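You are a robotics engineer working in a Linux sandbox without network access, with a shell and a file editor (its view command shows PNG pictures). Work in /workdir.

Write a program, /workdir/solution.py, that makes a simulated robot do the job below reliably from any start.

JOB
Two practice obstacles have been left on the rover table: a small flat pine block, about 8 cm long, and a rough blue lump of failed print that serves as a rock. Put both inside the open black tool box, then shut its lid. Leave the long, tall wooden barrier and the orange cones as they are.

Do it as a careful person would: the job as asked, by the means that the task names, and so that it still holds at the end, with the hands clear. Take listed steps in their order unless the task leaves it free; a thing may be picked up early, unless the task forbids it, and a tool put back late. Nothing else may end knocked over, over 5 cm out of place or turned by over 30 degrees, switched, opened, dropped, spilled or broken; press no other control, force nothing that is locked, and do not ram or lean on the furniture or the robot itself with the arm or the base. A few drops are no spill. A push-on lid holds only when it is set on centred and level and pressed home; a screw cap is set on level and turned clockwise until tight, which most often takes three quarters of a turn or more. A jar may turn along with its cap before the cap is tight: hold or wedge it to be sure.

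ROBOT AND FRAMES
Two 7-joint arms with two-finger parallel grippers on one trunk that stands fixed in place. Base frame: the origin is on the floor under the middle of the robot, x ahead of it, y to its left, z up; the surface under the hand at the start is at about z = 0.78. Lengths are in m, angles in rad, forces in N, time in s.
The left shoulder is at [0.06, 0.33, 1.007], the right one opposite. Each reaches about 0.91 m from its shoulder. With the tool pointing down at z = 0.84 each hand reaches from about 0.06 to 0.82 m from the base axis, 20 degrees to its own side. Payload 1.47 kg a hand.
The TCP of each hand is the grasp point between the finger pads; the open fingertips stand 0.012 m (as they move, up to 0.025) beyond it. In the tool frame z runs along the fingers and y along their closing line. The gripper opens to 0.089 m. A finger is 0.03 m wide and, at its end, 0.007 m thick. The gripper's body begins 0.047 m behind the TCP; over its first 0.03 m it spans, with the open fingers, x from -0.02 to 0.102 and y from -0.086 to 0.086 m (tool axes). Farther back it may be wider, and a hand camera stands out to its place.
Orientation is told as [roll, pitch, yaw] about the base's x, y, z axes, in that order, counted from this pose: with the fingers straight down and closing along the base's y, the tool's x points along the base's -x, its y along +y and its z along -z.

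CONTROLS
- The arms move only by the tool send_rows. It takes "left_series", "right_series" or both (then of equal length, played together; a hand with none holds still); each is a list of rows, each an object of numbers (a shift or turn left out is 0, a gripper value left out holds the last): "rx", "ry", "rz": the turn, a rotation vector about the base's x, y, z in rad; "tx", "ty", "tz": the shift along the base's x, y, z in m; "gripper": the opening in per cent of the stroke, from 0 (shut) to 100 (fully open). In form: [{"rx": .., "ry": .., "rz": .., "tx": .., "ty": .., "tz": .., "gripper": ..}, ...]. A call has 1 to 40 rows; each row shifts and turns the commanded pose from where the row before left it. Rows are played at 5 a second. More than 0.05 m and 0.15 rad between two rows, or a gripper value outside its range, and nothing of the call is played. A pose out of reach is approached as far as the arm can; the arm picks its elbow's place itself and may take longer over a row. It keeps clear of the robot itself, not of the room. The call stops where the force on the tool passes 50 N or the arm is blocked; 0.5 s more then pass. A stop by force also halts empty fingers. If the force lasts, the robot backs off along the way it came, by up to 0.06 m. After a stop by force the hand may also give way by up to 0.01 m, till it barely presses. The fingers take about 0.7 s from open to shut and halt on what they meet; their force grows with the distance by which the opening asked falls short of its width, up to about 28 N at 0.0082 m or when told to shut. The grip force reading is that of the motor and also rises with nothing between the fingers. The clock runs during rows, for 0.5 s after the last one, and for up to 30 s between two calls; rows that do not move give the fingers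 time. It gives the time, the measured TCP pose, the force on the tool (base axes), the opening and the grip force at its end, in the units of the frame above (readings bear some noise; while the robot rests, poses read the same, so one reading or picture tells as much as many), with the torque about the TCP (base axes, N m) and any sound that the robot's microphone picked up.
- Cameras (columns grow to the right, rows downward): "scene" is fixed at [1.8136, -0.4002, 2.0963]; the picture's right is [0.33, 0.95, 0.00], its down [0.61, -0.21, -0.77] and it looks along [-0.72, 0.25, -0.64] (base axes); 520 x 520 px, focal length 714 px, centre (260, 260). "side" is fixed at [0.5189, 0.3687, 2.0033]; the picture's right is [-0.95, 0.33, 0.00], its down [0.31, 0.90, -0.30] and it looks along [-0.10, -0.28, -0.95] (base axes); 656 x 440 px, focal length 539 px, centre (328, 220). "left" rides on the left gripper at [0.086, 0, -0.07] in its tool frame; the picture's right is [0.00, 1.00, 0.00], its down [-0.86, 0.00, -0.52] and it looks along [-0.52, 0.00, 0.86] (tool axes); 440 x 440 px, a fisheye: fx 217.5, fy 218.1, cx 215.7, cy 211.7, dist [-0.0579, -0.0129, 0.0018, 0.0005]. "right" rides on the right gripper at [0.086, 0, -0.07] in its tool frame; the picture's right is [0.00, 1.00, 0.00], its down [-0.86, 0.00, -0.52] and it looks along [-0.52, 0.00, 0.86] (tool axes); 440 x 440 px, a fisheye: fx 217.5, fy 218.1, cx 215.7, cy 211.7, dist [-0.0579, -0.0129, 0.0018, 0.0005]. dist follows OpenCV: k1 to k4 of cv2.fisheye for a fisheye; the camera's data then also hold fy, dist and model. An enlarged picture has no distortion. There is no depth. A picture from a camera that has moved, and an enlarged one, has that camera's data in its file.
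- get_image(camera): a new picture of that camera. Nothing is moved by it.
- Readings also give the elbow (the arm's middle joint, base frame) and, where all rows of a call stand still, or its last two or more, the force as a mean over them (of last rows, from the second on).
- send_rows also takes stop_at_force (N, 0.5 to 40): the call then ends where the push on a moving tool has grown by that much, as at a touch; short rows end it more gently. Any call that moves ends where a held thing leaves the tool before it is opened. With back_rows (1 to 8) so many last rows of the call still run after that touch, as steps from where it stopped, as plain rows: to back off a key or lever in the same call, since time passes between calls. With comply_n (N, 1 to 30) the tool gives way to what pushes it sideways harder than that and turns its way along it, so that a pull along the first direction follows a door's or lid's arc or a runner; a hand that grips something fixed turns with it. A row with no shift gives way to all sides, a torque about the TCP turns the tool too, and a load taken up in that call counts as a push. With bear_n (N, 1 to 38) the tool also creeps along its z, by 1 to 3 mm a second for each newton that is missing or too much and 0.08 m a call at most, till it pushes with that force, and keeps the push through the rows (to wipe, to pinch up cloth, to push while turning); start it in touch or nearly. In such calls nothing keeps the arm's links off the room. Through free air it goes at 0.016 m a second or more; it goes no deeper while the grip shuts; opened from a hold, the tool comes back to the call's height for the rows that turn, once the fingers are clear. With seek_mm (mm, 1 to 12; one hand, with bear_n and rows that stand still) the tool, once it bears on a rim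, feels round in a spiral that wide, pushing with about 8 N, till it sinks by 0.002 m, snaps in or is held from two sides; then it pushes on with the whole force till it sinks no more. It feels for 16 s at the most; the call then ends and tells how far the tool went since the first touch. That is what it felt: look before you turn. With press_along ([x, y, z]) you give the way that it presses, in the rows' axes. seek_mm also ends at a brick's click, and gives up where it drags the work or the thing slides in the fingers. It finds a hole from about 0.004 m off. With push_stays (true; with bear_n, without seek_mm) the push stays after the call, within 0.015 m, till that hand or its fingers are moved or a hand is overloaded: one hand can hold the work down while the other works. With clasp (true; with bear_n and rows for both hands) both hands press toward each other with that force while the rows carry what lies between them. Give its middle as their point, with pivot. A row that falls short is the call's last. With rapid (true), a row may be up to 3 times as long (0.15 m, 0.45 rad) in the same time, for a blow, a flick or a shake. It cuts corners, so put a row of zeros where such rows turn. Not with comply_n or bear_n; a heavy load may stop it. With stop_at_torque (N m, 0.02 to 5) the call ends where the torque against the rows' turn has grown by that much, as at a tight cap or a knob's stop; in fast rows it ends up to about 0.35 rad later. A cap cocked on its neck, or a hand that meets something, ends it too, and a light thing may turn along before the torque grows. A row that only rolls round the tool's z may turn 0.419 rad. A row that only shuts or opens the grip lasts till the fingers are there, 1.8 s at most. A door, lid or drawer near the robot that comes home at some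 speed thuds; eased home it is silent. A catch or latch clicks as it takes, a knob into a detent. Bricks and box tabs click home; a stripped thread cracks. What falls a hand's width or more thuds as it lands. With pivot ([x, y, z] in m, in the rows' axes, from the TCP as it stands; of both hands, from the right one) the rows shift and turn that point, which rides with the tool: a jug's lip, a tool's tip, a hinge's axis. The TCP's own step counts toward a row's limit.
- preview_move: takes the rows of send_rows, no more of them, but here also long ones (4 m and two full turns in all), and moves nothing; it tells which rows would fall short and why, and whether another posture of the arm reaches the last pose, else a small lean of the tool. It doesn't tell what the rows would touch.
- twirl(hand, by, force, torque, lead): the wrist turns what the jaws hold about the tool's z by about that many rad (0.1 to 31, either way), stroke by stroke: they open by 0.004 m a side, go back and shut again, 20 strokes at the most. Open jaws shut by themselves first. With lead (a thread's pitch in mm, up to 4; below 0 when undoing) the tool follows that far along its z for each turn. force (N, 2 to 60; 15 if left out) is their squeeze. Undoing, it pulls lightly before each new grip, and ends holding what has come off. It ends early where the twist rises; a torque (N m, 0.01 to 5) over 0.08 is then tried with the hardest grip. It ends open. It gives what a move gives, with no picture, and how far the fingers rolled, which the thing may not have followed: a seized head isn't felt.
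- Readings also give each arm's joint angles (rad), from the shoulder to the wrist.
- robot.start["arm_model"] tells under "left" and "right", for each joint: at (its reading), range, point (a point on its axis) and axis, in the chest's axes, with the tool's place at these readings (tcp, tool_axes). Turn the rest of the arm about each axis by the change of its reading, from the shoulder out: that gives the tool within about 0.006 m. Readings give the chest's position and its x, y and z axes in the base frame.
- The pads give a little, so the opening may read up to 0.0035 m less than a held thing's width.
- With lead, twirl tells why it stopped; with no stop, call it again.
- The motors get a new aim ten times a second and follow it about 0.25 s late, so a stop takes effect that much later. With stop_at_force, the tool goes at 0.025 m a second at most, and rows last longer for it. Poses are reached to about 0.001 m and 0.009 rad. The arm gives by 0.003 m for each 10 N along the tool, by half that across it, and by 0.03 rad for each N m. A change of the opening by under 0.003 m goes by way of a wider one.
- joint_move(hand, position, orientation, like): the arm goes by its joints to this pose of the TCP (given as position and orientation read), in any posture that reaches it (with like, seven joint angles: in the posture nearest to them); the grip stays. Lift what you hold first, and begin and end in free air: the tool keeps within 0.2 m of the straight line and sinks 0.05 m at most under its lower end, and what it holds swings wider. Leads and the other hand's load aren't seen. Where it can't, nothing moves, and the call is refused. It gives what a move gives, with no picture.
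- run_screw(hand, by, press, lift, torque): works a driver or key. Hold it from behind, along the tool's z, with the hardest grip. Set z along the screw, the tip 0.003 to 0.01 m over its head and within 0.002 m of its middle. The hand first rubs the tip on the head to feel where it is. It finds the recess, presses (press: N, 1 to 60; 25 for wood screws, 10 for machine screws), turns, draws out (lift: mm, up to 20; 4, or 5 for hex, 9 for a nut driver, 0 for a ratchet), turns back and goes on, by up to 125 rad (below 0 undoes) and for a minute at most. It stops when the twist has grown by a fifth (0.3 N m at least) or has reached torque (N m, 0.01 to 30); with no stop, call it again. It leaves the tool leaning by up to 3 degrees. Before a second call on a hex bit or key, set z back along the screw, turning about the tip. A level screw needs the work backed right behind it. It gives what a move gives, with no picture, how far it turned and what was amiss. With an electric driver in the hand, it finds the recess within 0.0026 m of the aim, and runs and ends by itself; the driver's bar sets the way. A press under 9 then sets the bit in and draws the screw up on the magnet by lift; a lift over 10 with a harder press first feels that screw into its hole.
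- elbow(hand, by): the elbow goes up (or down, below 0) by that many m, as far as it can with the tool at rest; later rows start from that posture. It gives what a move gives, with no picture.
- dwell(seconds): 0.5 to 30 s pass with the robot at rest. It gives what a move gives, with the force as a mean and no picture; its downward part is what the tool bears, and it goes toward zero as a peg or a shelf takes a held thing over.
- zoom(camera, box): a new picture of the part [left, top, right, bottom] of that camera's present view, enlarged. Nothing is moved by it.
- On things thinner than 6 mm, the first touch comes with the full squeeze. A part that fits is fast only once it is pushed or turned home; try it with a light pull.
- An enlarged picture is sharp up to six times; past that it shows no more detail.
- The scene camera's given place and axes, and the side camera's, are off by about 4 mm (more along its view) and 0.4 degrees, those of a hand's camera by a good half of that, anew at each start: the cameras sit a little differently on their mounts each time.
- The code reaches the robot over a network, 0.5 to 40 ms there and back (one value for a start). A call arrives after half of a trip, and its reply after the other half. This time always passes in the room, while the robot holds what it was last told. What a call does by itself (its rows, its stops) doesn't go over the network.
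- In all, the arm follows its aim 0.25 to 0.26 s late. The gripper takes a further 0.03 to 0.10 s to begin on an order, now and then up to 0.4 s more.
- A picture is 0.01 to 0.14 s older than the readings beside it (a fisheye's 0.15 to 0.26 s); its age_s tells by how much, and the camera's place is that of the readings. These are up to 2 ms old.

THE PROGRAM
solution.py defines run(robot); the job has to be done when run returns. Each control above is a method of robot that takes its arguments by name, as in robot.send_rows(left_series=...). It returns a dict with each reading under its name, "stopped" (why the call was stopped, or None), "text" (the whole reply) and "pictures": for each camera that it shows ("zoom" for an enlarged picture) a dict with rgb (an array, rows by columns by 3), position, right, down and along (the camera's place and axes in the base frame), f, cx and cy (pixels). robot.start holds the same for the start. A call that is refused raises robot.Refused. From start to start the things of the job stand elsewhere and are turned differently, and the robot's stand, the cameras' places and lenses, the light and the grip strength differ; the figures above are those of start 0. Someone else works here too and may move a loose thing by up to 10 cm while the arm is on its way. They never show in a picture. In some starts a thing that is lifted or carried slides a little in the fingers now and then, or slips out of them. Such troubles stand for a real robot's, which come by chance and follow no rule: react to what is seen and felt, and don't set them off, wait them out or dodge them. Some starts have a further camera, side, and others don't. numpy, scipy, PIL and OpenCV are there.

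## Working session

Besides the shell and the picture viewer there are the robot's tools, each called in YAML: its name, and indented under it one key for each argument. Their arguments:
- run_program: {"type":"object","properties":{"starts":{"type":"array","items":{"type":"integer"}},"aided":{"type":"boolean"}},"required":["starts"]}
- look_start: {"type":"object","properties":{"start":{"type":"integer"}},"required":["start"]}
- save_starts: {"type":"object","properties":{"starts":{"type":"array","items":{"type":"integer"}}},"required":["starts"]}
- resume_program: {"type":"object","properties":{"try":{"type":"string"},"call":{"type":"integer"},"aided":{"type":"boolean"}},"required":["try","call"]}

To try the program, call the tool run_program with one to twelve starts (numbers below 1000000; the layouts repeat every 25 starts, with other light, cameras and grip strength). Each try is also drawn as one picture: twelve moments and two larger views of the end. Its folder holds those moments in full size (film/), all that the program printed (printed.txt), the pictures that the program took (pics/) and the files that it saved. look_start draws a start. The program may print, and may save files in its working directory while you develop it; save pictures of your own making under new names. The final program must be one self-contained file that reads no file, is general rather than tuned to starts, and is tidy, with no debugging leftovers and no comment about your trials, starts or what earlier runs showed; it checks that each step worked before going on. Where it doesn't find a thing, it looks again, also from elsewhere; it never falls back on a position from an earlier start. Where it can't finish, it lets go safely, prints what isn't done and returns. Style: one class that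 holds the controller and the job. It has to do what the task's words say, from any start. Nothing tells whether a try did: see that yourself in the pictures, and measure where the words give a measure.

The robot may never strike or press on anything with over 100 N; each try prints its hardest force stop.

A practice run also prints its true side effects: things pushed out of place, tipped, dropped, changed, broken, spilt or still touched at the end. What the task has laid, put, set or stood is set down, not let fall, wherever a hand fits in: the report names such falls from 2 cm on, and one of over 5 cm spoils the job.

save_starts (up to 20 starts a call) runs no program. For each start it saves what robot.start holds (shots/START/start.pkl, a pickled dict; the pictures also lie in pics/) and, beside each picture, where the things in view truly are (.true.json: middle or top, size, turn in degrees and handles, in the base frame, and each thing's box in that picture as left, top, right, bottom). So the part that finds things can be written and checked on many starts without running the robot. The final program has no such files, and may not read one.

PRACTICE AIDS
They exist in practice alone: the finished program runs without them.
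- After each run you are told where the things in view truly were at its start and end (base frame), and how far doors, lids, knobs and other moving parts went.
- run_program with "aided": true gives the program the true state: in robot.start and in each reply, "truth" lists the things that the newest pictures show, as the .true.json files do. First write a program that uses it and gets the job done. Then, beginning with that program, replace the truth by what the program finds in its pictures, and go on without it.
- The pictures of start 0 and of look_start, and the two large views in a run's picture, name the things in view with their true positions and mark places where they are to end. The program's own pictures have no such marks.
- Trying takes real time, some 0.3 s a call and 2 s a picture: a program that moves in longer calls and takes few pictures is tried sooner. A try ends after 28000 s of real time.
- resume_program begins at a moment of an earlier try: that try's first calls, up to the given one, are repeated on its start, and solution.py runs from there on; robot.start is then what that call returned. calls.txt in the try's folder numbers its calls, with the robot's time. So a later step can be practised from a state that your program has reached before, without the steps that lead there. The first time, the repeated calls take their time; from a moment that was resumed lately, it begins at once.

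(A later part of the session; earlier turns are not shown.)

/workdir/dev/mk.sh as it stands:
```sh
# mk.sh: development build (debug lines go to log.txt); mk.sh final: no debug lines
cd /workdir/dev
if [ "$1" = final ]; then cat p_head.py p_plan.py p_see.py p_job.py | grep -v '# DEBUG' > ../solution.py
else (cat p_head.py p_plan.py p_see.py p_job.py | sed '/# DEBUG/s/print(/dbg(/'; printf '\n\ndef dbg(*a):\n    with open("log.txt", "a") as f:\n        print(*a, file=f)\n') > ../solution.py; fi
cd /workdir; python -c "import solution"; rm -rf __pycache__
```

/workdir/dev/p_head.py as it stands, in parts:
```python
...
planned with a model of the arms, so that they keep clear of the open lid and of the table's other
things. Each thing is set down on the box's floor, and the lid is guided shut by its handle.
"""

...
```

```bash
cd /workdir; cat dev/p_see.py
```

```text
    # ------------------------------------------------------------------ seeing

    def view(self, camera, picture):
        """A picture with its colours balanced on the table and the arms' spheres as they stand."""
        bodies = [self.body(hand, self.joints(hand)[None], self.state[hand + "_width"]) for hand in HANDS]
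        spheres = np.concatenate([np.column_stack([centres[0], radii]) for centres, radii, _, _ in bodies])
        spheres[:, :3] -= picture["position"]
        spheres = spheres[np.linalg.norm(spheres[:, :3], axis=1) > spheres[:, 3] + 0.025]
        view = dict(picture, camera=camera, spheres=spheres, rgb=picture["rgb"].astype(np.float32))
        colours, seen = self.sample(view, self.grid((0.28, 1.1), (-0.6, 0.6), TABLE_Z, 0.02))
        colours = colours[seen]
        colours = colours[np.ptp(colours, axis=1) < 0.35 * colours.max(1)]
        if len(colours) > 20:
            view["rgb"] *= 200 / np.median(colours[colours.sum(1) >= np.median(colours.sum(1))], axis=0)
        return view

    def look(self, *cameras):
        """New views of the given cameras, or of all, once the arms have come to rest."""
        self.act("dwell", seconds=0.5)
        return [self.view(camera, self.robot.get_image(camera=camera)["pictures"][camera])
                for camera in cameras or self.cameras]

    @staticmethod
    def grid(x_range, y_range, z, cell):
        x, y = np.meshgrid(np.arange(*x_range, cell), np.arange(*y_range, cell), indexing="ij")
        return np.stack([x, y, np.full_like(x, z)], -1)

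    @staticmethod
    def project(view, points):
        rays = points - view["position"]
        flat, depth = np.stack([rays @ view["right"], rays @ view["down"]], -1), rays @ view["along"]
        if view.get("model") == "fisheye":
            spread = np.linalg.norm(flat, axis=-1) + 1e-9
            angle = np.arctan2(spread, depth)
            bent = angle * np.polyval([*view["dist"][::-1], 1], angle ** 2)
            scale = np.where(angle < 1.05, bent, 9) / spread
        else:
            scale = 1 / np.maximum(depth, 1e-3)
        return flat * scale[..., None] * [view["f"], view.get("fy", view["f"])] + [view["cx"] - 0.5, view["cy"] - 0.5]

    def in_sight(self, view, points):
        """Which points lie in the picture and behind no part of the arms."""
        pixels = self.project(view, points)
        seen = ((pixels > 3) & (pixels < np.array(view["rgb"].shape[1::-1]) - 4)).all(-1)
        rays = points - view["position"]
        length = np.linalg.norm(rays, axis=-1)
        for *centre, radius in view["spheres"]:
            along = rays @ centre / length
            seen &= (along < 0) | (along > length) | (np.dot(centre, centre) - along ** 2 > radius ** 2)
        return seen

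    def sample(self, view, points):
        """The colours at which a view shows a grid of points, and where it shows them at all."""
        pixels = self.project(view, points).astype(np.float32)
        return cv2.remap(view["rgb"], pixels, None, cv2.INTER_LINEAR), self.in_sight(view, points)

    @staticmethod
    def coloured(name, colours):
        red, green, blue = np.moveaxis(colours, -1, 0)
        if name == LUMP:
            return (blue - red > 0.22 * (blue + red + 30)) & (blue > 1.15 * green)
        return (red - blue > 0.095 * (red + blue + 40)) & (green > 0.68 * red) & (green < 1.02 * red) & (red > 60)

    def find_border(self, views):
        """The x at which the table's wooden near border ends."""
        points = self.grid((0.08, 0.4), (-0.5, 0.5), TABLE_Z, 0.003)
        edges = []
        for view in views:
            colours, seen = self.sample(view, points)
            enough = seen.sum(1) > 40
            wooden = enough & ((self.coloured(BLOCK, colours) & seen).sum(1) > 0.5 * seen.sum(1))
            if wooden.any() and view["position"][0] > 0.15:
                edges.append(points[wooden, 0, 0].max())
        if edges:
            self.border = float(np.median(edges))
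        return bool(edges)

    def box_hulls(self, box, lid):
        """The corners of the tub and of the lid, each a convex body, in the base frame."""
        angles = np.radians([quarter + step for quarter in (0, 90, 180, 270) for step in (1, 30, 60, 89)])
        circle = np.column_stack([np.cos(angles), np.sin(angles)])
        tub, cover = (np.concatenate([np.column_stack([np.sign(circle) * [x - r, y - r] + r * circle, np.full(16, z)])
                                      for x, y, r, z in rings]) for rings in (TUB_RINGS, LID_RINGS))
        cover = HINGE + (cover - HINGE * [0, 1, 0]) @ self.turn([1, 0, 0], lid).T
        return [hull @ self.turn(UP, box[2]).T + [box[0], box[1], 0] for hull in (tub, cover)]

    def flatten(self, view, hulls):
        """A pinhole projection from a view's place that is aimed at the box."""
        ahead = self.unit(np.concatenate(hulls).mean(0) - view["position"])
        across = self.unit(np.cross([0.1, 0, 1], ahead))
        axes = np.column_stack([across, np.cross(ahead, across), ahead])

        def flat(points):
            rays = (points - view["position"]) @ axes
            return (rays[..., :2] / np.maximum(rays[..., 2:], 0.01)).astype(np.float32)
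        return flat

    @staticmethod
    def outside(corners, points):
        """How far plane points lie outside the convex hull of the corners."""
        ring = cv2.convexHull(corners)[:, 0]
        sides = np.roll(ring, -1, 0) - ring
        normals = np.column_stack([sides[:, 1], -sides[:, 0]]) / np.linalg.norm(sides, axis=1, keepdims=True)
        return (points @ normals.T - (ring * normals).sum(1)).max(-1)

    def guess_box(self, views):
        """The place and turn at which the box's sections best fill what is dark in every view."""
        cell, heights = 0.01, (0.8, 0.89, 0.98, 1.07)
        local = self.grid((-0.36, 0.365), (-0.36, 0.365), 0, cell)
        yaws = np.radians(np.arange(0, 360, 5))
        scores = 0
        for z in heights:
            points = self.grid((0.2, 1.25), (-0.8, 0.8), z, cell)
            bright, witnesses = 0, 0
            for view in views:
                colours, seen = self.sample(view, points)
                bright, witnesses = bright + (seen & (colours.max(-1) > 120)), witnesses + seen
            solid = np.where(bright > 0, -1, np.minimum(witnesses, 2) / 2).astype(np.float32)
            layer = []
            for yaw in yaws:
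                section = local @ self.turn(UP, yaw) + z * UP
                distance = np.minimum(self.slab_distance(section, [0, 0, 0.5], [0.195, 0.098, RIM_Z - 0.5]),
                                      self.slab_distance((section - HINGE) @ self.turn([1, 0, 0], self.lid),
                                                         [0, 0.106, 0.027], [0.195, 0.1, 0.027]))
                kernel = (distance < 0) - 0.25 * ((distance > 0.015) & (distance < 0.045))
                layer.append(cv2.filter2D(solid, -1, kernel.astype(np.float32), borderType=cv2.BORDER_CONSTANT))
            scores = scores + np.array(layer)
        turn, row, column = np.unravel_index(scores.argmax(), scores.shape)
        return np.array([*points[row, column, :2], yaws[turn]])

    def outline_edges(self, view, state, shift, reach):
        """Match the box's outline in a view to dark-to-bright edges within reach (m) of it.

        Returns the outline's points as weights on the hulls' corners, the edges' pixels,
        their normals, and how many points were in sight.
        """
        hulls = self.box_hulls(state[:3], state[3])
        corners, flat = np.concatenate(hulls), self.flatten(view, hulls)
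        weights, onward = [], []
        for own, other, offset in ((hulls[0], hulls[1], 0), (hulls[1], hulls[0], len(hulls[0]))):
            ring = np.eye(len(corners))[cv2.convexHull(flat(own), returnPoints=False)[:, 0] + offset]
            for first, last in zip(ring, np.roll(ring, -1, 0)):
                count = int(np.linalg.norm((last - first) @ corners) / 0.008 + 0.6)
                mixed = first + np.outer((np.arange(count) + 0.5) / max(count, 1), last - first)
                mixed = mixed[self.outside(flat(other), flat(mixed @ corners)) > 0.006]
                weights += list(mixed)
                onward += [0.01 * (last - first)] * len(mixed)
        weights, onward = np.reshape(weights, (-1, len(corners))), np.reshape(onward, (-1, len(corners)))
        seen = self.in_sight(view, weights @ corners)
        weights, onward = weights[seen], onward[seen]
        pixels = self.project(view, weights @ corners)
        normals = self.unit(self.project(view, (weights + onward) @ corners) - pixels)[:, ::-1] * [1, -1]
        span = 3 + np.ceil(reach * view["f"] / np.linalg.norm(corners.mean(0) - view["position"]))
        steps = np.arange(-span, span + 0.1, 0.5)
        lines = (pixels + shift * view["f"])[:, None] + normals[:, None] * steps[:, None]
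        grey = map_coordinates(view["rgb"].mean(2), [lines[..., 1], lines[..., 0]], order=1, mode="nearest")
        rise = (grey[:, 4:] - grey[:, :-4]) * (grey[:, :-4] < 125)
        peak = rise[:, 2:-2].argmax(1)[:, None] + np.arange(5)
        near = np.take_along_axis(rise, peak, 1)
        share = np.maximum(near - 0.5 * near[:, 2:3], 0) + 1e-9
        offsets = (steps[2:-2][peak] * share).sum(1) / share.sum(1)
        sharp = near[:, 2] > 30
        edges = pixels + shift * view["f"] + normals * offsets[:, None]
        return weights[sharp], edges[sharp], normals[sharp], len(weights)

    def fit_box(self, views, box, lid):
        """Refine the box's place, turn and lid angle, and each camera's aim, on the outline."""
        known = np.concatenate([self.aims.get(view["camera"], np.zeros(2)) for view in views])
        doubt = np.repeat([0.001 if view["camera"] in self.aims else 0.003 if view["camera"] in HANDS else 0.008
                           for view in views], 2)
        state = np.concatenate([box, [lid], known])
        trust = np.concatenate([[10, 10, 5, 20], 1 / doubt])
        for reach in (0.025, 0.018, 0.012, 0.006, 0.003, 0.002):
            if reach < 0.005 and abs(state[3] - LID_OPEN) < 0.05:
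                state[3], trust[3] = LID_OPEN, 1e5
            found = [self.outline_edges(view, state, shift, reach)
                     for view, shift in zip(views, state[4:].reshape(-1, 2))]

            def misfit(values):
                corners, gaps = np.concatenate(self.box_hulls(values[:3], values[3])), []
                for view, shift, (weights, edges, normals, _) in zip(views, values[4:].reshape(-1, 2), found):
                    gaps.append(((self.project(view, weights @ corners) + shift * view["f"] - edges) * normals).sum(1))
                return np.concatenate(gaps)

            for _ in range(3):
                error = misfit(state)
                slopes = np.column_stack([misfit(state + 1e-5 * step) - error for step in np.eye(len(state))]) / 1e-5
                weight = 0.5 / np.sqrt(1 + (error / (0.5 + 100 * reach)) ** 2)
                pull = np.concatenate([np.zeros(4), state[4:] - known])
                change = np.linalg.lstsq(np.concatenate([slopes * weight[:, None], np.diag(trust)]),
                                         np.concatenate([error * weight, pull * trust]), rcond=None)[0]
                state = state - change / max(1, *np.abs(change[:4]) / [0.02, 0.02, 0.1, 0.1])
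                state[3] = np.clip(state[3], -0.02, LID_OPEN + 0.1)
        matched = np.sum(np.abs(misfit(state)) < 1.2) / max(sum(entry[3] for entry in found), 100)
        return state[:3], state[3], state[4:].reshape(-1, 2), matched

    def find_box(self, views):
        """Update the box's place, its lid and what lies in it; False if its outline is not matched."""
        fits = [] if self.box is None else [self.fit_box(views, self.box, lid) for lid in {self.lid, LID_OPEN, 0.0}]
        if all(fit[3] < 0.6 for fit in fits):
            fits.append(self.fit_box(views, self.guess_box(views), self.lid))
        box, lid, aims, matched = max(fits, key=lambda fit: fit[3])
        print("box", box.round(4), round(np.degrees(lid), 1), [round(float(fit[3]), 2) for fit in fits])  # DEBUG
        if matched < 0.4:
            return False
        for name in filter(self.in_box, self.things):
            thing, turned = self.things[name], box[2] - self.box[2]
            centre = [*box[:2], 0] + self.turn(UP, turned) @ (thing["centre"] - [*self.box[:2], 0])
            thing.update(centre=centre, yaw=thing["yaw"] + turned)
        self.box, self.lid = box, lid
        self.aims.update({view["camera"]: aim for view, aim in zip(views, aims) if view["camera"] not in HANDS})
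        return True

    def sightings(self, name, view, x_range, y_range, cell):
        """Patches of the thing's colour and about its size that a view shows lying on the table.

        A patch that runs out of sight is more doubtful: it may be the end of something longer.
        """
        size = np.array(SIZES[name])
        points = self.grid(x_range, y_range, TABLE_Z + SEEN_HEIGHT[name], cell)
        colours, seen = self.sample(view, points)
        rays = view["position"] - points
        at_border = points[..., 0] + rays[..., 0] * (BORDER_Z - points[..., 2]) / rays[..., 2]
        seen &= np.minimum(at_border, points[..., 0]) > self.border + 0.005
        mask = (self.coloured(name, colours) & seen).astype(np.uint8)
        for operation in (cv2.MORPH_CLOSE, cv2.MORPH_OPEN):
            mask = cv2.morphologyEx(mask, operation, np.ones((3, 3)))
        inner = cv2.erode(seen.astype(np.uint8), np.ones((5, 5)), borderValue=0)
        found = []
        for contour in cv2.findContours(mask, cv2.RETR_EXTERNAL, cv2.CHAIN_APPROX_NONE)[0]:
            (column, row), sides, angle = cv2.minAreaRect(contour)
            centre = points[0, 0] + [row * cell, column * cell, 0]
            yaw = np.radians((90 if sides[0] > sides[1] else 0) - angle)
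            sight = self.unit(view["position"] - centre)
            smear = np.abs(sight @ self.turn(UP, yaw))[:2] / sight[2] * 2 * SEEN_HEIGHT[name]
            extent = (np.sort(sides)[::-1] + 1) * cell - smear
            cut = inner[contour[:, 0, 1], contour[:, 0, 0]].min() == 0
            doubt = STRICTNESS[name] * np.abs(extent / size[:2] - 1).max() + 0.25 * cut
            if (doubt < 0.7 and min(sides) * cell > 0.005
                    and cv2.contourArea(contour) > 0.55 * STRICTNESS[name] * sides[0] * sides[1]):
                found.append({"centre": centre, "yaw": yaw, "extent": extent, "doubt": doubt, "camera": view["camera"],
                              "range": np.linalg.norm(view["position"] - centre)})
        return found

    def find_thing(self, name, views, least_vote=0.2):
        """Search the whole table; the nearest sighting at the place on which the views agree best wins."""
        found = [entry for view in views
                 for entry in self.sightings(name, view, (self.border, self.border + 0.9), (-0.9, 0.9), 0.003)]
        groups = [[other for other in found if np.linalg.norm(other["centre"] - entry["centre"]) < 0.04]
                  for entry in found]
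        votes = [sum(max(0.6 - other["doubt"], 0) for other in group)
                 * 0.4 ** sum(np.linalg.norm(place - entry["centre"]) < 0.04 for place in self.misses[name])
                 for entry, group in zip(found, groups)]
        print("find", name, [(f["camera"], f["centre"][:2].round(3).tolist(), round(float(f["doubt"]), 2)) for f in found])  # DEBUG
        if not found or max(votes) < least_vote:
            return False
        best = min(groups[int(np.argmax(votes))], key=lambda entry: entry["range"] + 2 * entry["doubt"])
        self.things[name] = dict(centre=best["centre"], yaw=best["yaw"], size=np.array(SIZES[name]), tilt=0, views=[])
        return True

    def dismiss(self, name):
        """Forget where a thing was thought to be; outside the box, trust sightings at that place less."""
        if not self.in_box(name):
            self.misses[name].append(self.things[name]["centre"])
        del self.things[name]

    def lump_likeness(self, views, centre):
        """A function that rates poses of the lump (middles of its plate, axes) by the blue that they cover."""
        rays, weights = [], []
        for view in views:
            ahead = self.unit(centre - view["position"])
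            across = self.unit(np.cross(ahead, [1, 0, 0]))
            window = self.grid((-0.045, 0.046), (-0.045, 0.046), 0, 0.0025)
            points = centre + window @ [across, np.cross(ahead, across), ahead]
            colours, seen = self.sample(view, points)
            rays.append(self.unit(points[seen] - view["position"]).T.astype(np.float32))
            weights.append(np.select([self.coloured(LUMP, colours), colours.max(-1) < 90], [1, -0.5], -1)[seen])
        blue = max(sum(np.sum(weight > 0) for weight in weights), 1)

        def likeness(middles, axes):
            total, inward = 0, axes.transpose(0, 2, 1).astype(np.float32)
            for view, directions, weight in zip(views, rays, weights):
                aim = inward @ (middles - view["position"])[..., None].astype(np.float32)
                ways = inward @ directions + 1e-9
                depth, half = aim / ways, PLATE[:, None].astype(np.float32) / np.abs(ways)
                plate = np.clip(0.5 + ((depth + half).min(1) - (depth - half).max(1)) / 0.008, 0, 1)
                aim[:, 2] += STRANDS
                off = np.sqrt(np.abs((aim ** 2).sum(1) - (aim * ways).sum(1) ** 2))
                strands = np.clip(0.5 + (STRANDS - off) / 0.003, 0, 1) * (1 - plate)
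                total = total + plate @ weight + strands @ (weight * np.where(weight > 0, 0.8, 0.3))
            return total / blue
        return likeness

    def fit_lump(self, views, centre, tilts):
        """The likeness, middle and axes of the lump's best resting pose within a range of tilts."""
        likeness = self.lump_likeness(views, centre)
        low, high = np.array([-0.015, -0.015, -np.pi, 0, tilts[0]]), np.array([0.015, 0.015, np.pi, np.pi, tilts[1]])
        params = self.rng.uniform(low, high, (1000 if tilts[1] else 200, 5))
        for spread in (0.15, 0.12, 0.1, 0.08, 0.06, 0.04, 0.03, 0.02, 0):
            x, y, yaw, spin, tilt = params.T
            axes = self.turn(UP, yaw) @ self.turn([0, 1, 0], tilt.clip(*tilts)) @ self.turn(UP, spin)
            heights = np.maximum(np.abs(axes[:, 2]) @ PLATE, STRANDS * (1 - axes[:, 2, 2]))
            middles = np.column_stack([centre[0] + x, centre[1] + y, TABLE_Z + heights])
            rated = likeness(middles, axes)
            order = np.argsort(-rated)[:20]
            params = np.concatenate([params[order], self.offspring(params[order], 10, spread * (high - low))])
        return rated[order[0]], middles[order[0]], axes[order[0]]

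    def lies_tipped(self, view, centre):
        """Judge from the latest close views whether the lump lies tipped, and if so, note how.

        Its yaw is then chosen so that a turn about the y axis of that yaw, along which an edge
        of the plate runs, stands it up. In the dark of the box it takes clearer evidence.
        """
        lump = self.things[LUMP]
        centre = centre + 0.01 * (view["position"] - centre) / (view["position"][2] - centre[2])
        lump["views"] = (lump["views"][-3:] if np.linalg.norm(centre - lump["centre"]) < 0.03 else []) + [view]
        upright = self.fit_lump(lump["views"], centre, (0, 0))[0]
        tipped, middle, axes = self.fit_lump(lump["views"], centre, (1.55, np.pi))
        print("lump", len(lump["views"]), round(upright, 2), round(tipped, 2), middle.round(3), axes[:, 2].round(2))  # DEBUG
        if tipped - upright < (0.1 if self.in_box(LUMP) else -0.02):
            return False
        ways = np.cross([axes[:, 0], axes[:, 1], -axes[:, 0], -axes[:, 1]], UP)
        best = np.argmax(ways @ (0.25 * self.turn(UP, lump["yaw"])[:, 0] - axes[:, 2]))
        lump.update(centre=middle, yaw=np.arctan2(ways[best, 1], ways[best, 0]), tilt=np.arccos(axes[2, 2].clip(-1, 1)),
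                    size=np.array(SIZES[LUMP])[[1 - best % 2, best % 2, 2]])
        return True

    def look_closely(self, hand, name):
        """Measure a thing from the hand above it; False if it isn't near where it was thought to be."""
        thing, view = self.things[name], self.look(hand)[0]
        x, y, _ = thing["centre"]
        found = self.sightings(name, view, (x - 0.16, x + 0.16), (y - 0.16, y + 0.16), 0.001)
        print("close", name, [(f["centre"][:2].round(4).tolist(), round(np.degrees(f["yaw"])), f["extent"].round(3).tolist()) for f in found])  # DEBUG
        if not found:
            self.dismiss(name)
            return False
        best = min(found, key=lambda entry: entry["doubt"])
        centre, extent, size = best["centre"], best["extent"], np.array(SIZES[name])
        if name == LUMP:
            if name in self.fallen and self.lies_tipped(view, centre):
                return True
            # Seen from the side, the strands lengthen the outline on its far side only.
            axes, excess = self.turn(UP, best["yaw"])[:, :2], np.maximum(extent - size[:2] - 0.003, 0)
            centre = centre + axes @ (np.sign((view["position"] - centre) @ axes) * excess / 2)
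        # The thing keeps the yaw nearest to its former one; an unclear outline doesn't tell its length from its width.
        period = np.pi if name == BLOCK or 1.15 * extent[1] < extent[0] < 1.2 * size[0] else np.pi / 2
        turned = (best["yaw"] - thing["yaw"] + period / 2) % period - period / 2
        print("   ->", centre[:2].round(4))  # DEBUG
        thing.update(centre=centre, yaw=thing["yaw"] + turned, tilt=0, size=size)
        return True
```

```bash
cd /workdir; python - <<'E'
p='dev/p_head.py'
s=open(p).read()
old='''things. Each thing is set down on the box's floor, and the lid is guided shut by its handle.
"""'''
new='''things. Each thing is set down on the box's floor, and the lid is guided shut by its handle or,
where that is out of reach, by one end.
"""'''
assert old in s
open(p,'w').write(s.replace(old,new))
E
sh dev/mk.sh final; mkdir -p dev/old/v25; cp dev/p_*.py dev/old/v25/; cp solution.py dev/old/v25/solution.py
wc -l solution.py; grep -c DEBUG solution.py; awk 'length>120' solution.py | wc -l; grep -n "^class \|^def " solution.py; grep -n "open(\|truth\|pickle" solution.py
python -m pyflakes solution.py 2>&1 | head; python - <<'E'
import ast,re
src=open('/workdir/solution.py').read()
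t=ast.parse(src)
names=[]
for n in t.body:
    if isinstance(n,ast.Assign):
        for x in ast.walk(n.targets[0]):
            if isinstance(x,ast.Name): names.append(x.id)
    if isinstance(n,ast.ClassDef):
        names+= [f.name for f in n.body if isinstance(f,ast.FunctionDef)]
print([n for n in names if len(re.findall(r'\b'+n+r'\b',src))<2])
# unused locals
for c in t.body:
    if isinstance(c,ast.ClassDef):
        for f in c.body:
            if isinstance(f,ast.FunctionDef):
                st={x.id for x in ast.walk(f) if isinstance(x,ast.Name) and isinstance(x.ctx,ast.Store)}|{a.arg for g in ast.walk(f) if isinstance(g,ast.FunctionDef) for a in g.args.args}
                ld={x.id for x in ast.walk(f) if isinstance(x,ast.Name) and isinstance(x.ctx,ast.Load)}
                u=st-ld-{'_','self'}
                if u: print(f.name,u)
E
md5sum solution.py
```

```text
1226 solution.py
0
0
93:class ToolBoxJob:
1225:def run(robot):
python3.13: No module named pyflakes
['__init__']
b8d3ccd8059652d7dbd30f6de8e1caf4  solution.py
```

run_program:
  starts: [45,46,47,48,49,51,52,53,55,57,58,61]

```text
start 45: the program ran to its end; ended at 308 s after 204 calls; force stops 0; side effects: none; picture: runs/039_start45/film.png
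truly, at the start (base frame, m): pine block middle [0.34, -0.2, 0.789], turned -180.0 degrees; tool box top [0.642, 0.094, 0.784], turned 71.0 degrees; failed print middle [0.25, 0.229, 0.792], turned -152.0 degrees; tool box lid middle [0.477, 0.151, 0.997], turned to 105.0 degrees (shut 0.0, open 105.0)
truly, at the end (base frame, m): tool box lid middle [0.643, 0.094, 0.947], turned to -0.0 degrees (shut 0.0, open 105.0); rover power switch middle [0.342, 0.754, 0.836], turned to -12.0 degrees (shut -12.0, open 12.0); rover go button middle [0.4, 0.745, 0.838], slid to -0.0 (shut 0.0, open 0.003); marker cone middle [0.37, -0.7, 0.824], turned -95.0 degrees; rover right wheel middle [0.307, 0.76, 0.812], turned to 0.0 degrees (shut 0.0, open 360.0); rover mode dial middle [0.375, 0.835, 0.844], turned to 0.0 degrees (shut 0.0, open 60.0); rover middle [0.375, 0.789, 0.807], turned 0.0 degrees; rover left wheel middle [0.443, 0.76, 0.812], turned to 0.0 degrees (shut 0.0, open 360.0)
truly, parts that move: tool box lid turns from 0 (shut) to 105 (open) degrees: 105 at the start, -0 to 105 on the way, -0 at the end; rover go button slides from 0 (shut) to 3 (open) mm: -0 at the start, -0 to -0 on the way, -0 at the end; rover power switch turns from -12 (shut) to 12 (open) degrees: -12 at the start, -12 to -12 on the way, -12 at the end; rover right wheel turns from 0 (shut) to 360 (open) degrees: 0 at the start, 0 to 0 on the way, 0 at the end; rover mode dial turns from 0 (shut) to 60 (open) degrees: 0 at the start, 0 to 0 on the way, 0 at the end; rover left wheel turns from 0 (shut) to 360 (open) degrees: 0 at the start, 0 to 0 on the way, 0 at the end
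The pine block is not in the fingers; looking for it again.
Both things are in the tool box and its lid is shut.

start 46: the program ran to its end; ended at 236 s after 154 calls; force stops 0; side effects: none; picture: runs/039_start46/film.png
truly, at the start (base frame, m): pine block middle [0.39, -0.2, 0.789], turned 180.0 degrees; tool box top [0.647, 0.133, 0.784], turned -113.0 degrees; failed print middle [0.402, 0.331, 0.792], turned 10.0 degrees; tool box lid middle [0.808, 0.065, 0.997], turned to 105.0 degrees (shut 0.0, open 105.0)
truly, at the end (base frame, m): tool box lid middle [0.644, 0.13, 0.947], turned to -0.0 degrees (shut 0.0, open 105.0); rover power switch middle [0.392, 0.754, 0.836], turned to -12.0 degrees (shut -12.0, open 12.0); rover go button middle [0.45, 0.745, 0.838], slid to -0.0 (shut 0.0, open 0.003); marker cone middle [0.42, -0.7, 0.824], turned -95.0 degrees; rover right wheel middle [0.357, 0.76, 0.812], turned to 0.0 degrees (shut 0.0, open 360.0); rover middle [0.425, 0.789, 0.807], turned 0.0 degrees
truly, parts that move: tool box lid turns from 0 (shut) to 105 (open) degrees: 105 at the start, -0 to 105 on the way, -0 at the end; rover power switch turns from -12 (shut) to 12 (open) degrees: -12 at the start, -12 to -12 on the way, -12 at the end; rover right wheel turns from 0 (shut) to 360 (open) degrees: 0 at the start, 0 to 0 on the way, 0 at the end; rover mode dial turns from 0 (shut) to 60 (open) degrees: 0 at the start, 0 to 0 on the way, 0 at the end; rover go button slides from 0 (shut) to 3 (open) mm: -0 at the start, -0 to -0 on the way, -0 at the end; rover left wheel turns from 0 (shut) to 360 (open) degrees: 0 at the start, 0 to 0 on the way, 0 at the end
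Both things are in the tool box and its lid is shut.

start 47: the program ran to its end; ended at 299 s after 203 calls; force stops 0; side effects: none; picture: runs/039_start47/film.png
truly, at the start (base frame, m): pine block middle [0.34, -0.2, 0.789], turned 180.0 degrees; tool box top [0.579, -0.034, 0.784], turned -94.0 degrees; failed print middle [0.419, 0.34, 0.792], turned -135.0 degrees; tool box lid middle [0.753, -0.047, 0.997], turned to 105.0 degrees (shut 0.0, open 105.0)
truly, at the end (base frame, m): tool box lid middle [0.576, -0.038, 0.947], turned to -0.0 degrees (shut 0.0, open 105.0); rover go button middle [0.4, 0.745, 0.838], slid to -0.0 (shut 0.0, open 0.003); rover power switch middle [0.342, 0.754, 0.836], turned to -12.0 degrees (shut -12.0, open 12.0); marker cone middle [0.37, -0.7, 0.824], turned -95.0 degrees; rover middle [0.375, 0.789, 0.807], turned 0.0 degrees; rover left wheel middle [0.443, 0.76, 0.812], turned to 0.0 degrees (shut 0.0, open 360.0)
truly, parts that move: tool box lid turns from 0 (shut) to 105 (open) degrees: 105 at the start, -0 to 105 on the way, -0 at the end; rover go button slides from 0 (shut) to 3 (open) mm: -0 at the start, -0 to -0 on the way, -0 at the end; rover power switch turns from -12 (shut) to 12 (open) degrees: -12 at the start, -12 to -12 on the way, -12 at the end; rover right wheel turns from 0 (shut) to 360 (open) degrees: 0 at the start, 0 to 0 on the way, 0 at the end; rover mode dial turns from 0 (shut) to 60 (open) degrees: 0 at the start, 0 to 0 on the way, 0 at the end; rover left wheel turns from 0 (shut) to 360 (open) degrees: 0 at the start, 0 to 0 on the way, 0 at the end
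The pine block is not in the fingers; looking for it again.
Both things are in the tool box and its lid is shut.

start 48: the program ran to its end; ended at 231 s after 163 calls; force stops 0; side effects: none; picture: runs/039_start48/film.png
truly, at the start (base frame, m): pine block middle [0.34, -0.25, 0.789], turned 180.0 degrees; tool box top [0.776, -0.008, 0.784], turned -179.0 degrees; failed print middle [0.395, 0.097, 0.792], turned -72.0 degrees; tool box lid middle [0.778, -0.183, 0.997], turned to 105.0 degrees (shut 0.0, open 105.0)
truly, at the end (base frame, m): tool box lid middle [0.775, -0.008, 0.947], turned to -0.0 degrees (shut 0.0, open 105.0); rover power switch middle [0.342, 0.704, 0.836], turned to -12.0 degrees (shut -12.0, open 12.0); rover go button middle [0.4, 0.695, 0.838], slid to -0.0 (shut 0.0, open 0.003); rover right wheel middle [0.307, 0.71, 0.812], turned to 0.0 degrees (shut 0.0, open 360.0); rover mode dial middle [0.375, 0.785, 0.844], turned to 0.0 degrees (shut 0.0, open 60.0); rover middle [0.375, 0.739, 0.807], turned 0.0 degrees; rover left wheel middle [0.443, 0.71, 0.812], turned to 0.0 degrees (shut 0.0, open 360.0); marker cone middle [0.37, -0.75, 0.824], turned -95.0 degrees
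truly, parts that move: tool box lid turns from 0 (shut) to 105 (open) degrees: 105 at the start, -0 to 105 on the way, -0 at the end; rover go button slides from 0 (shut) to 3 (open) mm: -0 at the start, -0 to -0 on the way, -0 at the end; rover power switch turns from -12 (shut) to 12 (open) degrees: -12 at the start, -12 to -12 on the way, -12 at the end; rover right wheel turns from 0 (shut) to 360 (open) degrees: 0 at the start, 0 to 0 on the way, 0 at the end; rover mode dial turns from 0 (shut) to 60 (open) degrees: 0 at the start, 0 to 0 on the way, 0 at the end; rover left wheel turns from 0 (shut) to 360 (open) degrees: 0 at the start, 0 to 0 on the way, 0 at the end
Both things are in the tool box and its lid is shut.

start 49: the program ran to its end; ended at 269 s after 188 calls; force stops 0; side effects: none; picture: runs/039_start49/film.png
truly, at the start (base frame, m): pine block middle [0.39, -0.15, 0.789], turned 180.0 degrees; tool box top [0.768, 0.174, 0.784], turned 5.0 degrees; failed print middle [0.382, 0.386, 0.792], turned -138.0 degrees; tool box lid middle [0.752, 0.348, 0.997], turned to 105.0 degrees (shut 0.0, open 105.0)
truly, at the end (base frame, m): tool box lid middle [0.768, 0.175, 0.947], turned to -0.0 degrees (shut 0.0, open 105.0); marker cone middle [0.42, -0.65, 0.824], turned -95.0 degrees; rover power switch middle [0.392, 0.804, 0.836], turned to -12.0 degrees (shut -12.0, open 12.0); rover go button middle [0.45, 0.795, 0.838], slid to -0.0 (shut 0.0, open 0.003)
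truly, parts that move: tool box lid turns from 0 (shut) to 105 (open) degrees: 105 at the start, -0 to 105 on the way, -0 at the end; rover power switch turns from -12 (shut) to 12 (open) degrees: -12 at the start, -12 to -12 on the way, -12 at the end; rover go button slides from 0 (shut) to 3 (open) mm: -0 at the start, -0 to -0 on the way, -0 at the end; rover right wheel turns from 0 (shut) to 360 (open) degrees: 0 at the start, 0 to 0 on the way, 0 at the end; rover left wheel turns from 0 (shut) to 360 (open) degrees: 0 at the start, 0 to 0 on the way, 0 at the end; rover mode dial turns from 0 (shut) to 60 (open) degrees: 0 at the start, 0 to 0 on the way, 0 at the end
Both things are in the tool box and its lid is shut.

start 51: the program ran to its end; ended at 252 s after 176 calls; force stops 0; side effects: none; picture: runs/039_start51/film.png
truly, at the start (base frame, m): pine block middle [0.34, -0.25, 0.789], turned 180.0 degrees; tool box top [0.732, -0.008, 0.784], turned 39.0 degrees; failed print middle [0.385, 0.202, 0.792], turned -77.0 degrees; tool box lid middle [0.623, 0.128, 0.997], turned to 105.0 degrees (shut 0.0, open 105.0)
truly, at the end (base frame, m): tool box lid middle [0.735, -0.012, 0.947], turned to -0.0 degrees (shut 0.0, open 105.0); rover power switch middle [0.342, 0.704, 0.836], turned to -12.0 degrees (shut -12.0, open 12.0); rover go button middle [0.4, 0.695, 0.838], slid to -0.0 (shut 0.0, open 0.003); rover right wheel middle [0.307, 0.71, 0.812], turned to 0.0 degrees (shut 0.0, open 360.0); rover mode dial middle [0.375, 0.785, 0.844], turned to 0.0 degrees (shut 0.0, open 60.0); rover middle [0.375, 0.739, 0.807], turned 0.0 degrees; rover left wheel middle [0.443, 0.71, 0.812], turned to 0.0 degrees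 (shut 0.0, open 360.0); marker cone middle [0.37, -0.75, 0.824], turned -95.0 degrees
truly, parts that move: tool box lid turns from 0 (shut) to 105 (open) degrees: 105 at the start, -0 to 105 on the way, -0 at the end; rover go button slides from 0 (shut) to 3 (open) mm: -0 at the start, -0 to -0 on the way, -0 at the end; rover power switch turns from -12 (shut) to 12 (open) degrees: -12 at the start, -12 to -12 on the way, -12 at the end; rover right wheel turns from 0 (shut) to 360 (open) degrees: 0 at the start, 0 to 0 on the way, 0 at the end; rover left wheel turns from 0 (shut) to 360 (open) degrees: 0 at the start, 0 to 0 on the way, 0 at the end; rover mode dial turns from 0 (shut) to 60 (open) degrees: 0 at the start, 0 to 0 on the way, 0 at the end
Both things are in the tool box and its lid is shut.

start 52: the program ran to its end; ended at 292 s after 180 calls; force stops 0; side effects: none; picture: runs/039_start52/film.png
truly, at the start (base frame, m): pine block middle [0.39, -0.15, 0.789], turned 180.0 degrees; tool box top [0.666, 0.186, 0.784], turned 112.0 degrees; failed print middle [0.28, 0.247, 0.792], turned 156.0 degrees; tool box lid middle [0.504, 0.121, 0.997], turned to 105.0 degrees (shut 0.0, open 105.0)
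truly, at the end (base frame, m): tool box lid middle [0.665, 0.186, 0.947], turned to -0.0 degrees (shut 0.0, open 105.0); marker cone middle [0.42, -0.65, 0.824], turned -95.0 degrees; rover power switch middle [0.392, 0.804, 0.836], turned to -12.0 degrees (shut -12.0, open 12.0); rover go button middle [0.45, 0.795, 0.838], slid to -0.0 (shut 0.0, open 0.003)
truly, parts that move: tool box lid turns from 0 (shut) to 105 (open) degrees: 105 at the start, -0 to 105 on the way, -0 at the end; rover power switch turns from -12 (shut) to 12 (open) degrees: -12 at the start, -12 to -12 on the way, -12 at the end; rover go button slides from 0 (shut) to 3 (open) mm: -0 at the start, -0 to -0 on the way, -0 at the end; rover left wheel turns from 0 (shut) to 360 (open) degrees: 0 at the start, 0 to 0 on the way, 0 at the end; rover right wheel turns from 0 (shut) to 360 (open) degrees: 0 at the start, 0 to 0 on the way, 0 at the end; rover mode dial turns from 0 (shut) to 60 (open) degrees: 0 at the start, 0 to 0 on the way, 0 at the end
Both things are in the tool box and its lid is shut.

start 53: the program ran to its end; ended at 280 s after 186 calls; force stops 0; side effects: none; picture: runs/039_start53/film.png
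truly, at the start (base frame, m): pine block middle [0.34, -0.2, 0.789], turned -180.0 degrees; tool box top [0.748, 0.037, 0.784], turned 84.0 degrees; failed print middle [0.373, 0.223, 0.792], turned 65.0 degrees; tool box lid middle [0.574, 0.056, 0.997], turned to 105.0 degrees (shut 0.0, open 105.0)
truly, at the end (base frame, m): tool box lid middle [0.755, 0.035, 0.947], turned to -0.0 degrees (shut 0.0, open 105.0); rover power switch middle [0.342, 0.754, 0.836], turned to -12.0 degrees (shut -12.0, open 12.0); rover go button middle [0.4, 0.745, 0.838], slid to -0.0 (shut 0.0, open 0.003); marker cone middle [0.37, -0.7, 0.824], turned -95.0 degrees; rover right wheel middle [0.307, 0.76, 0.812], turned to 0.0 degrees (shut 0.0, open 360.0); rover mode dial middle [0.375, 0.835, 0.844], turned to 0.0 degrees (shut 0.0, open 60.0); rover middle [0.375, 0.789, 0.807], turned 0.0 degrees; rover left wheel middle [0.443, 0.76, 0.812], turned to 0.0 degrees (shut 0.0, open 360.0)
truly, parts that move: tool box lid turns from 0 (shut) to 105 (open) degrees: 105 at the start, -0 to 105 on the way, -0 at the end; rover go button slides from 0 (shut) to 3 (open) mm: -0 at the start, -0 to -0 on the way, -0 at the end; rover power switch turns from -12 (shut) to 12 (open) degrees: -12 at the start, -12 to -12 on the way, -12 at the end; rover right wheel turns from 0 (shut) to 360 (open) degrees: 0 at the start, 0 to 0 on the way, 0 at the end; rover mode dial turns from 0 (shut) to 60 (open) degrees: 0 at the start, 0 to 0 on the way, 0 at the end; rover left wheel turns from 0 (shut) to 360 (open) degrees: 0 at the start, 0 to 0 on the way, 0 at the end
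Both things are in the tool box and its lid is shut.

start 55: the program ran to its end; ended at 337 s after 235 calls; force stops 0; side effects: none; picture: runs/039_start55/film.png
truly, at the start (base frame, m): pine block middle [0.34, -0.2, 0.789], turned 180.0 degrees; tool box top [0.643, -0.022, 0.784], turned 19.0 degrees; failed print middle [0.302, 0.21, 0.792], turned 7.0 degrees; tool box lid middle [0.586, 0.143, 0.997], turned to 105.0 degrees (shut 0.0, open 105.0)
truly, at the end (base frame, m): tool box lid middle [0.641, -0.02, 0.947], turned to -0.0 degrees (shut 0.0, open 105.0); rover power switch middle [0.342, 0.754, 0.836], turned to -12.0 degrees (shut -12.0, open 12.0); rover go button middle [0.4, 0.745, 0.838], slid to -0.0 (shut 0.0, open 0.003); marker cone middle [0.37, -0.7, 0.824], turned -95.0 degrees; rover right wheel middle [0.307, 0.76, 0.812], turned to 0.0 degrees (shut 0.0, open 360.0); rover mode dial middle [0.375, 0.835, 0.844], turned to 0.0 degrees (shut 0.0, open 60.0); rover middle [0.375, 0.789, 0.807], turned 0.0 degrees; rover left wheel middle [0.443, 0.76, 0.812], turned to 0.0 degrees (shut 0.0, open 360.0)
truly, parts that move: tool box lid turns from 0 (shut) to 105 (open) degrees: 105 at the start, -0 to 105 on the way, -0 at the end; rover go button slides from 0 (shut) to 3 (open) mm: -0 at the start, -0 to -0 on the way, -0 at the end; rover power switch turns from -12 (shut) to 12 (open) degrees: -12 at the start, -12 to -12 on the way, -12 at the end; rover right wheel turns from 0 (shut) to 360 (open) degrees: 0 at the start, 0 to 0 on the way, 0 at the end; rover mode dial turns from 0 (shut) to 60 (open) degrees: 0 at the start, 0 to 0 on the way, 0 at the end; rover left wheel turns from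 0 (shut) to 360 (open) degrees: 0 at the start, 0 to 0 on the way, 0 at the end
The pine block is not in the fingers; looking for it again.
Both things are in the tool box and its lid is shut.

start 57: the program ran to its end; ended at 639 s after 439 calls; force stops 0; side effects: none; picture: runs/039_start57/film.png
truly, at the start (base frame, m): pine block middle [0.34, -0.2, 0.789], turned 180.0 degrees; tool box top [0.677, -0.059, 0.784], turned 161.0 degrees; failed print middle [0.256, 0.287, 0.792], turned 36.0 degrees; tool box lid middle [0.619, -0.224, 0.997], turned to 105.0 degrees (shut 0.0, open 105.0)
truly, at the end (base frame, m): tool box lid middle [0.679, -0.054, 0.947], turned to -0.0 degrees (shut 0.0, open 105.0); rover power switch middle [0.342, 0.754, 0.836], turned to -12.0 degrees (shut -12.0, open 12.0); rover go button middle [0.4, 0.745, 0.838], slid to -0.0 (shut 0.0, open 0.003); marker cone middle [0.37, -0.7, 0.824], turned -95.0 degrees; rover right wheel middle [0.307, 0.76, 0.812], turned to 0.0 degrees (shut 0.0, open 360.0); rover middle [0.375, 0.789, 0.807], turned 0.0 degrees; rover left wheel middle [0.443, 0.76, 0.812], turned to 0.0 degrees (shut 0.0, open 360.0)
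truly, parts that move: tool box lid turns from 0 (shut) to 105 (open) degrees: 105 at the start, -0 to 105 on the way, -0 at the end; rover go button slides from 0 (shut) to 3 (open) mm: -0 at the start, -0 to -0 on the way, -0 at the end; rover power switch turns from -12 (shut) to 12 (open) degrees: -12 at the start, -12 to -12 on the way, -12 at the end; rover right wheel turns from 0 (shut) to 360 (open) degrees: 0 at the start, 0 to 0 on the way, 0 at the end; rover mode dial turns from 0 (shut) to 60 (open) degrees: 0 at the start, 0 to 0 on the way, 0 at the end; rover left wheel turns from 0 (shut) to 360 (open) degrees: 0 at the start, 0 to 0 on the way, 0 at the end
The pine block is not in the fingers; looking for it again.
The blue lump is not in the fingers; looking for it again.
Refused: it found no way there; nothing moved
Refused: it found no way there; nothing moved
Refused: it found no way there; nothing moved
Refused: it found no way there; nothing moved
Refused: it found no way there; nothing moved
Refused: it found no way there; nothing moved
Refused: it found no way there; nothing moved
Refused: it found no way there; nothing moved
Refused: it found no way there; nothing moved
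Refused: it found no way there; nothing moved
Refused: it found no way there; nothing moved
Refused: it found no way there; nothing moved
Refused: it found no way there; nothing moved
Refused: it found no way there; nothing moved
Refused: it found no way there; nothing moved
Refused: it found no way there; nothing moved
Refused: it found no way there; nothing moved
Refused: it found no way there; nothing moved
Both things are in the tool box and its lid is shut.

start 58: the program ran to its end; ended at 440 s after 272 calls; force stops 0; side effects: none; picture: runs/039_start58/film.png
truly, at the start (base frame, m): pine block middle [0.39, -0.25, 0.789], turned 180.0 degrees; tool box top [0.751, 0.042, 0.784], turned 105.0 degrees; failed print middle [0.271, 0.303, 0.792], turned -175.0 degrees; tool box lid middle [0.583, -0.005, 0.997], turned to 105.0 degrees (shut 0.0, open 105.0)
truly, at the end (base frame, m): tool box lid middle [0.752, 0.042, 0.947], turned to -0.0 degrees (shut 0.0, open 105.0); rover power switch middle [0.392, 0.704, 0.836], turned to -12.0 degrees (shut -12.0, open 12.0); rover go button middle [0.45, 0.695, 0.838], slid to -0.0 (shut 0.0, open 0.003); rover right wheel middle [0.357, 0.71, 0.812], turned to 0.0 degrees (shut 0.0, open 360.0); rover mode dial middle [0.425, 0.785, 0.844], turned to 0.0 degrees (shut 0.0, open 60.0); rover middle [0.425, 0.739, 0.807], turned 0.0 degrees; marker cone middle [0.42, -0.75, 0.824], turned -95.0 degrees; rover left wheel middle [0.493, 0.71, 0.812], turned to 0.0 degrees (shut 0.0, open 360.0)
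truly, parts that move: tool box lid turns from 0 (shut) to 105 (open) degrees: 105 at the start, -0 to 105 on the way, -0 at the end; rover power switch turns from -12 (shut) to 12 (open) degrees: -12 at the start, -12 to -12 on the way, -12 at the end; rover go button slides from 0 (shut) to 3 (open) mm: -0 at the start, -0 to -0 on the way, -0 at the end; rover right wheel turns from 0 (shut) to 360 (open) degrees: 0 at the start, 0 to 0 on the way, 0 at the end; rover mode dial turns from 0 (shut) to 60 (open) degrees: 0 at the start, 0 to 0 on the way, 0 at the end; rover left wheel turns from 0 (shut) to 360 (open) degrees: 0 at the start, 0 to 0 on the way, 0 at the end
The pine block is not in the fingers; looking for it again.
The pine block is not in the fingers; looking for it again.
Both things are in the tool box and its lid is shut.

start 61: the program ran to its end; ended at 253 s after 168 calls; force stops 0; side effects: none; picture: runs/039_start61/film.png
truly, at the start (base frame, m): pine block middle [0.39, -0.15, 0.789], turned 180.0 degrees; tool box top [0.659, 0.23, 0.784], turned 22.0 degrees; failed print middle [0.367, 0.274, 0.792], turned 106.0 degrees; tool box lid middle [0.594, 0.392, 0.997], turned to 105.0 degrees (shut 0.0, open 105.0)
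truly, at the end (base frame, m): tool box lid middle [0.66, 0.23, 0.947], turned to -0.0 degrees (shut 0.0, open 105.0); marker cone middle [0.42, -0.65, 0.824], turned -95.0 degrees; rover power switch middle [0.392, 0.804, 0.836], turned to -12.0 degrees (shut -12.0, open 12.0); rover go button middle [0.45, 0.795, 0.838], slid to -0.0 (shut 0.0, open 0.003)
truly, parts that move: tool box lid turns from 0 (shut) to 105 (open) degrees: 105 at the start, -0 to 105 on the way, -0 at the end; rover power switch turns from -12 (shut) to 12 (open) degrees: -12 at the start, -12 to -12 on the way, -12 at the end; rover go button slides from 0 (shut) to 3 (open) mm: -0 at the start, -0 to -0 on the way, -0 at the end; rover right wheel turns from 0 (shut) to 360 (open) degrees: 0 at the start, 0 to 0 on the way, 0 at the end; rover left wheel turns from 0 (shut) to 360 (open) degrees: 0 at the start, 0 to 0 on the way, 0 at the end; rover mode dial turns from 0 (shut) to 60 (open) degrees: 0 at the start, 0 to 0 on the way, 0 at the end
Both things are in the tool box and its lid is shut.
```

```bash
cd /workdir; ls runs/039_start57 runs/039_start57/film | head -40; ls runs/039_start57/pics | wc -l; head -c 1500 runs/039_start57/calls.txt; echo; grep -n -i "refus" runs/039_start57/calls.txt | head -30
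```

```text
runs/039_start57:
calls.txt
film
film.png
pics
printed.txt
solution.py

runs/039_start57/film:
00_0s.png
01_47s.png
02_99s.png
03_172s.png
04_279s.png
05_330s.png
06_378s.png
07_406s.png
08_458s.png
09_555s.png
10_589s.png
11_639s.png
304
1 2.2 s send_rows
2 3.2 s dwell
3 3.2 s get_image
4 3.3 s get_image
5 3.3 s get_image
6 3.3 s get_image
7 7.2 s joint_move
8 8.5 s joint_move
9 9.7 s joint_move
10 10.9 s joint_move
11 12.2 s joint_move
12 13.4 s joint_move
13 14.8 s joint_move
14 16.0 s joint_move
15 17.2 s joint_move
16 19.4 s joint_move
17 20.6 s joint_move
18 21.9 s joint_move
19 23.2 s joint_move
20 24.4 s joint_move
21 25.7 s joint_move
22 27.0 s joint_move
23 28.2 s joint_move
24 29.3 s dwell
25 29.3 s get_image
26 29.3 s get_image
27 29.4 s get_image
28 29.4 s get_image
29 42.2 s send_rows
30 44.0 s joint_move
31 45.4 s joint_move
32 47.4 s joint_move
33 48.7 s joint_move
34 50.1 s joint_move
35 52.4 s joint_move
36 53.8 s joint_move
37 54.8 s joint_move
38 55.6 s joint_move
39 56.7 s dwell
40 56.7 s get_image
41 62.2 s send_rows
42 63.3 s dwell
43 63.3 s get_image
44 67.1 s send_rows
45 68.7 s send_rows
46 73.5 s send_rows
47 75.4 s joint_move
48 77.4 s joint_move
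49 78.6 s joint_move
50 79.8 s joint_move
51 81.8 s joint_move
52 83.1 s joint_move
53 84.3 s joint_move
54 85.6 s joint_move
55 87.7 s send_rows
56 88.7 s dwell
57 88.7 s get_image
58 88.8 s get_image
59 88.8 s get_image
60 88.8 s get_image
61 99.2 s send_rows
62 101.2 s joint_move
63 102.5 s joint_move
64 103.9 s joint_move
65 105.9 s joint_move
66 107.0 s joint_move
67 109.0 s joint_move
68 110.2 s joint_move
69 111.3 s dwell
70 111.3 s get_image
71 116.7 s send_rows
72 117.8 s dwell
73 117.8 s get_image
74 121.6 s send_rows
75 123.2 s s
```

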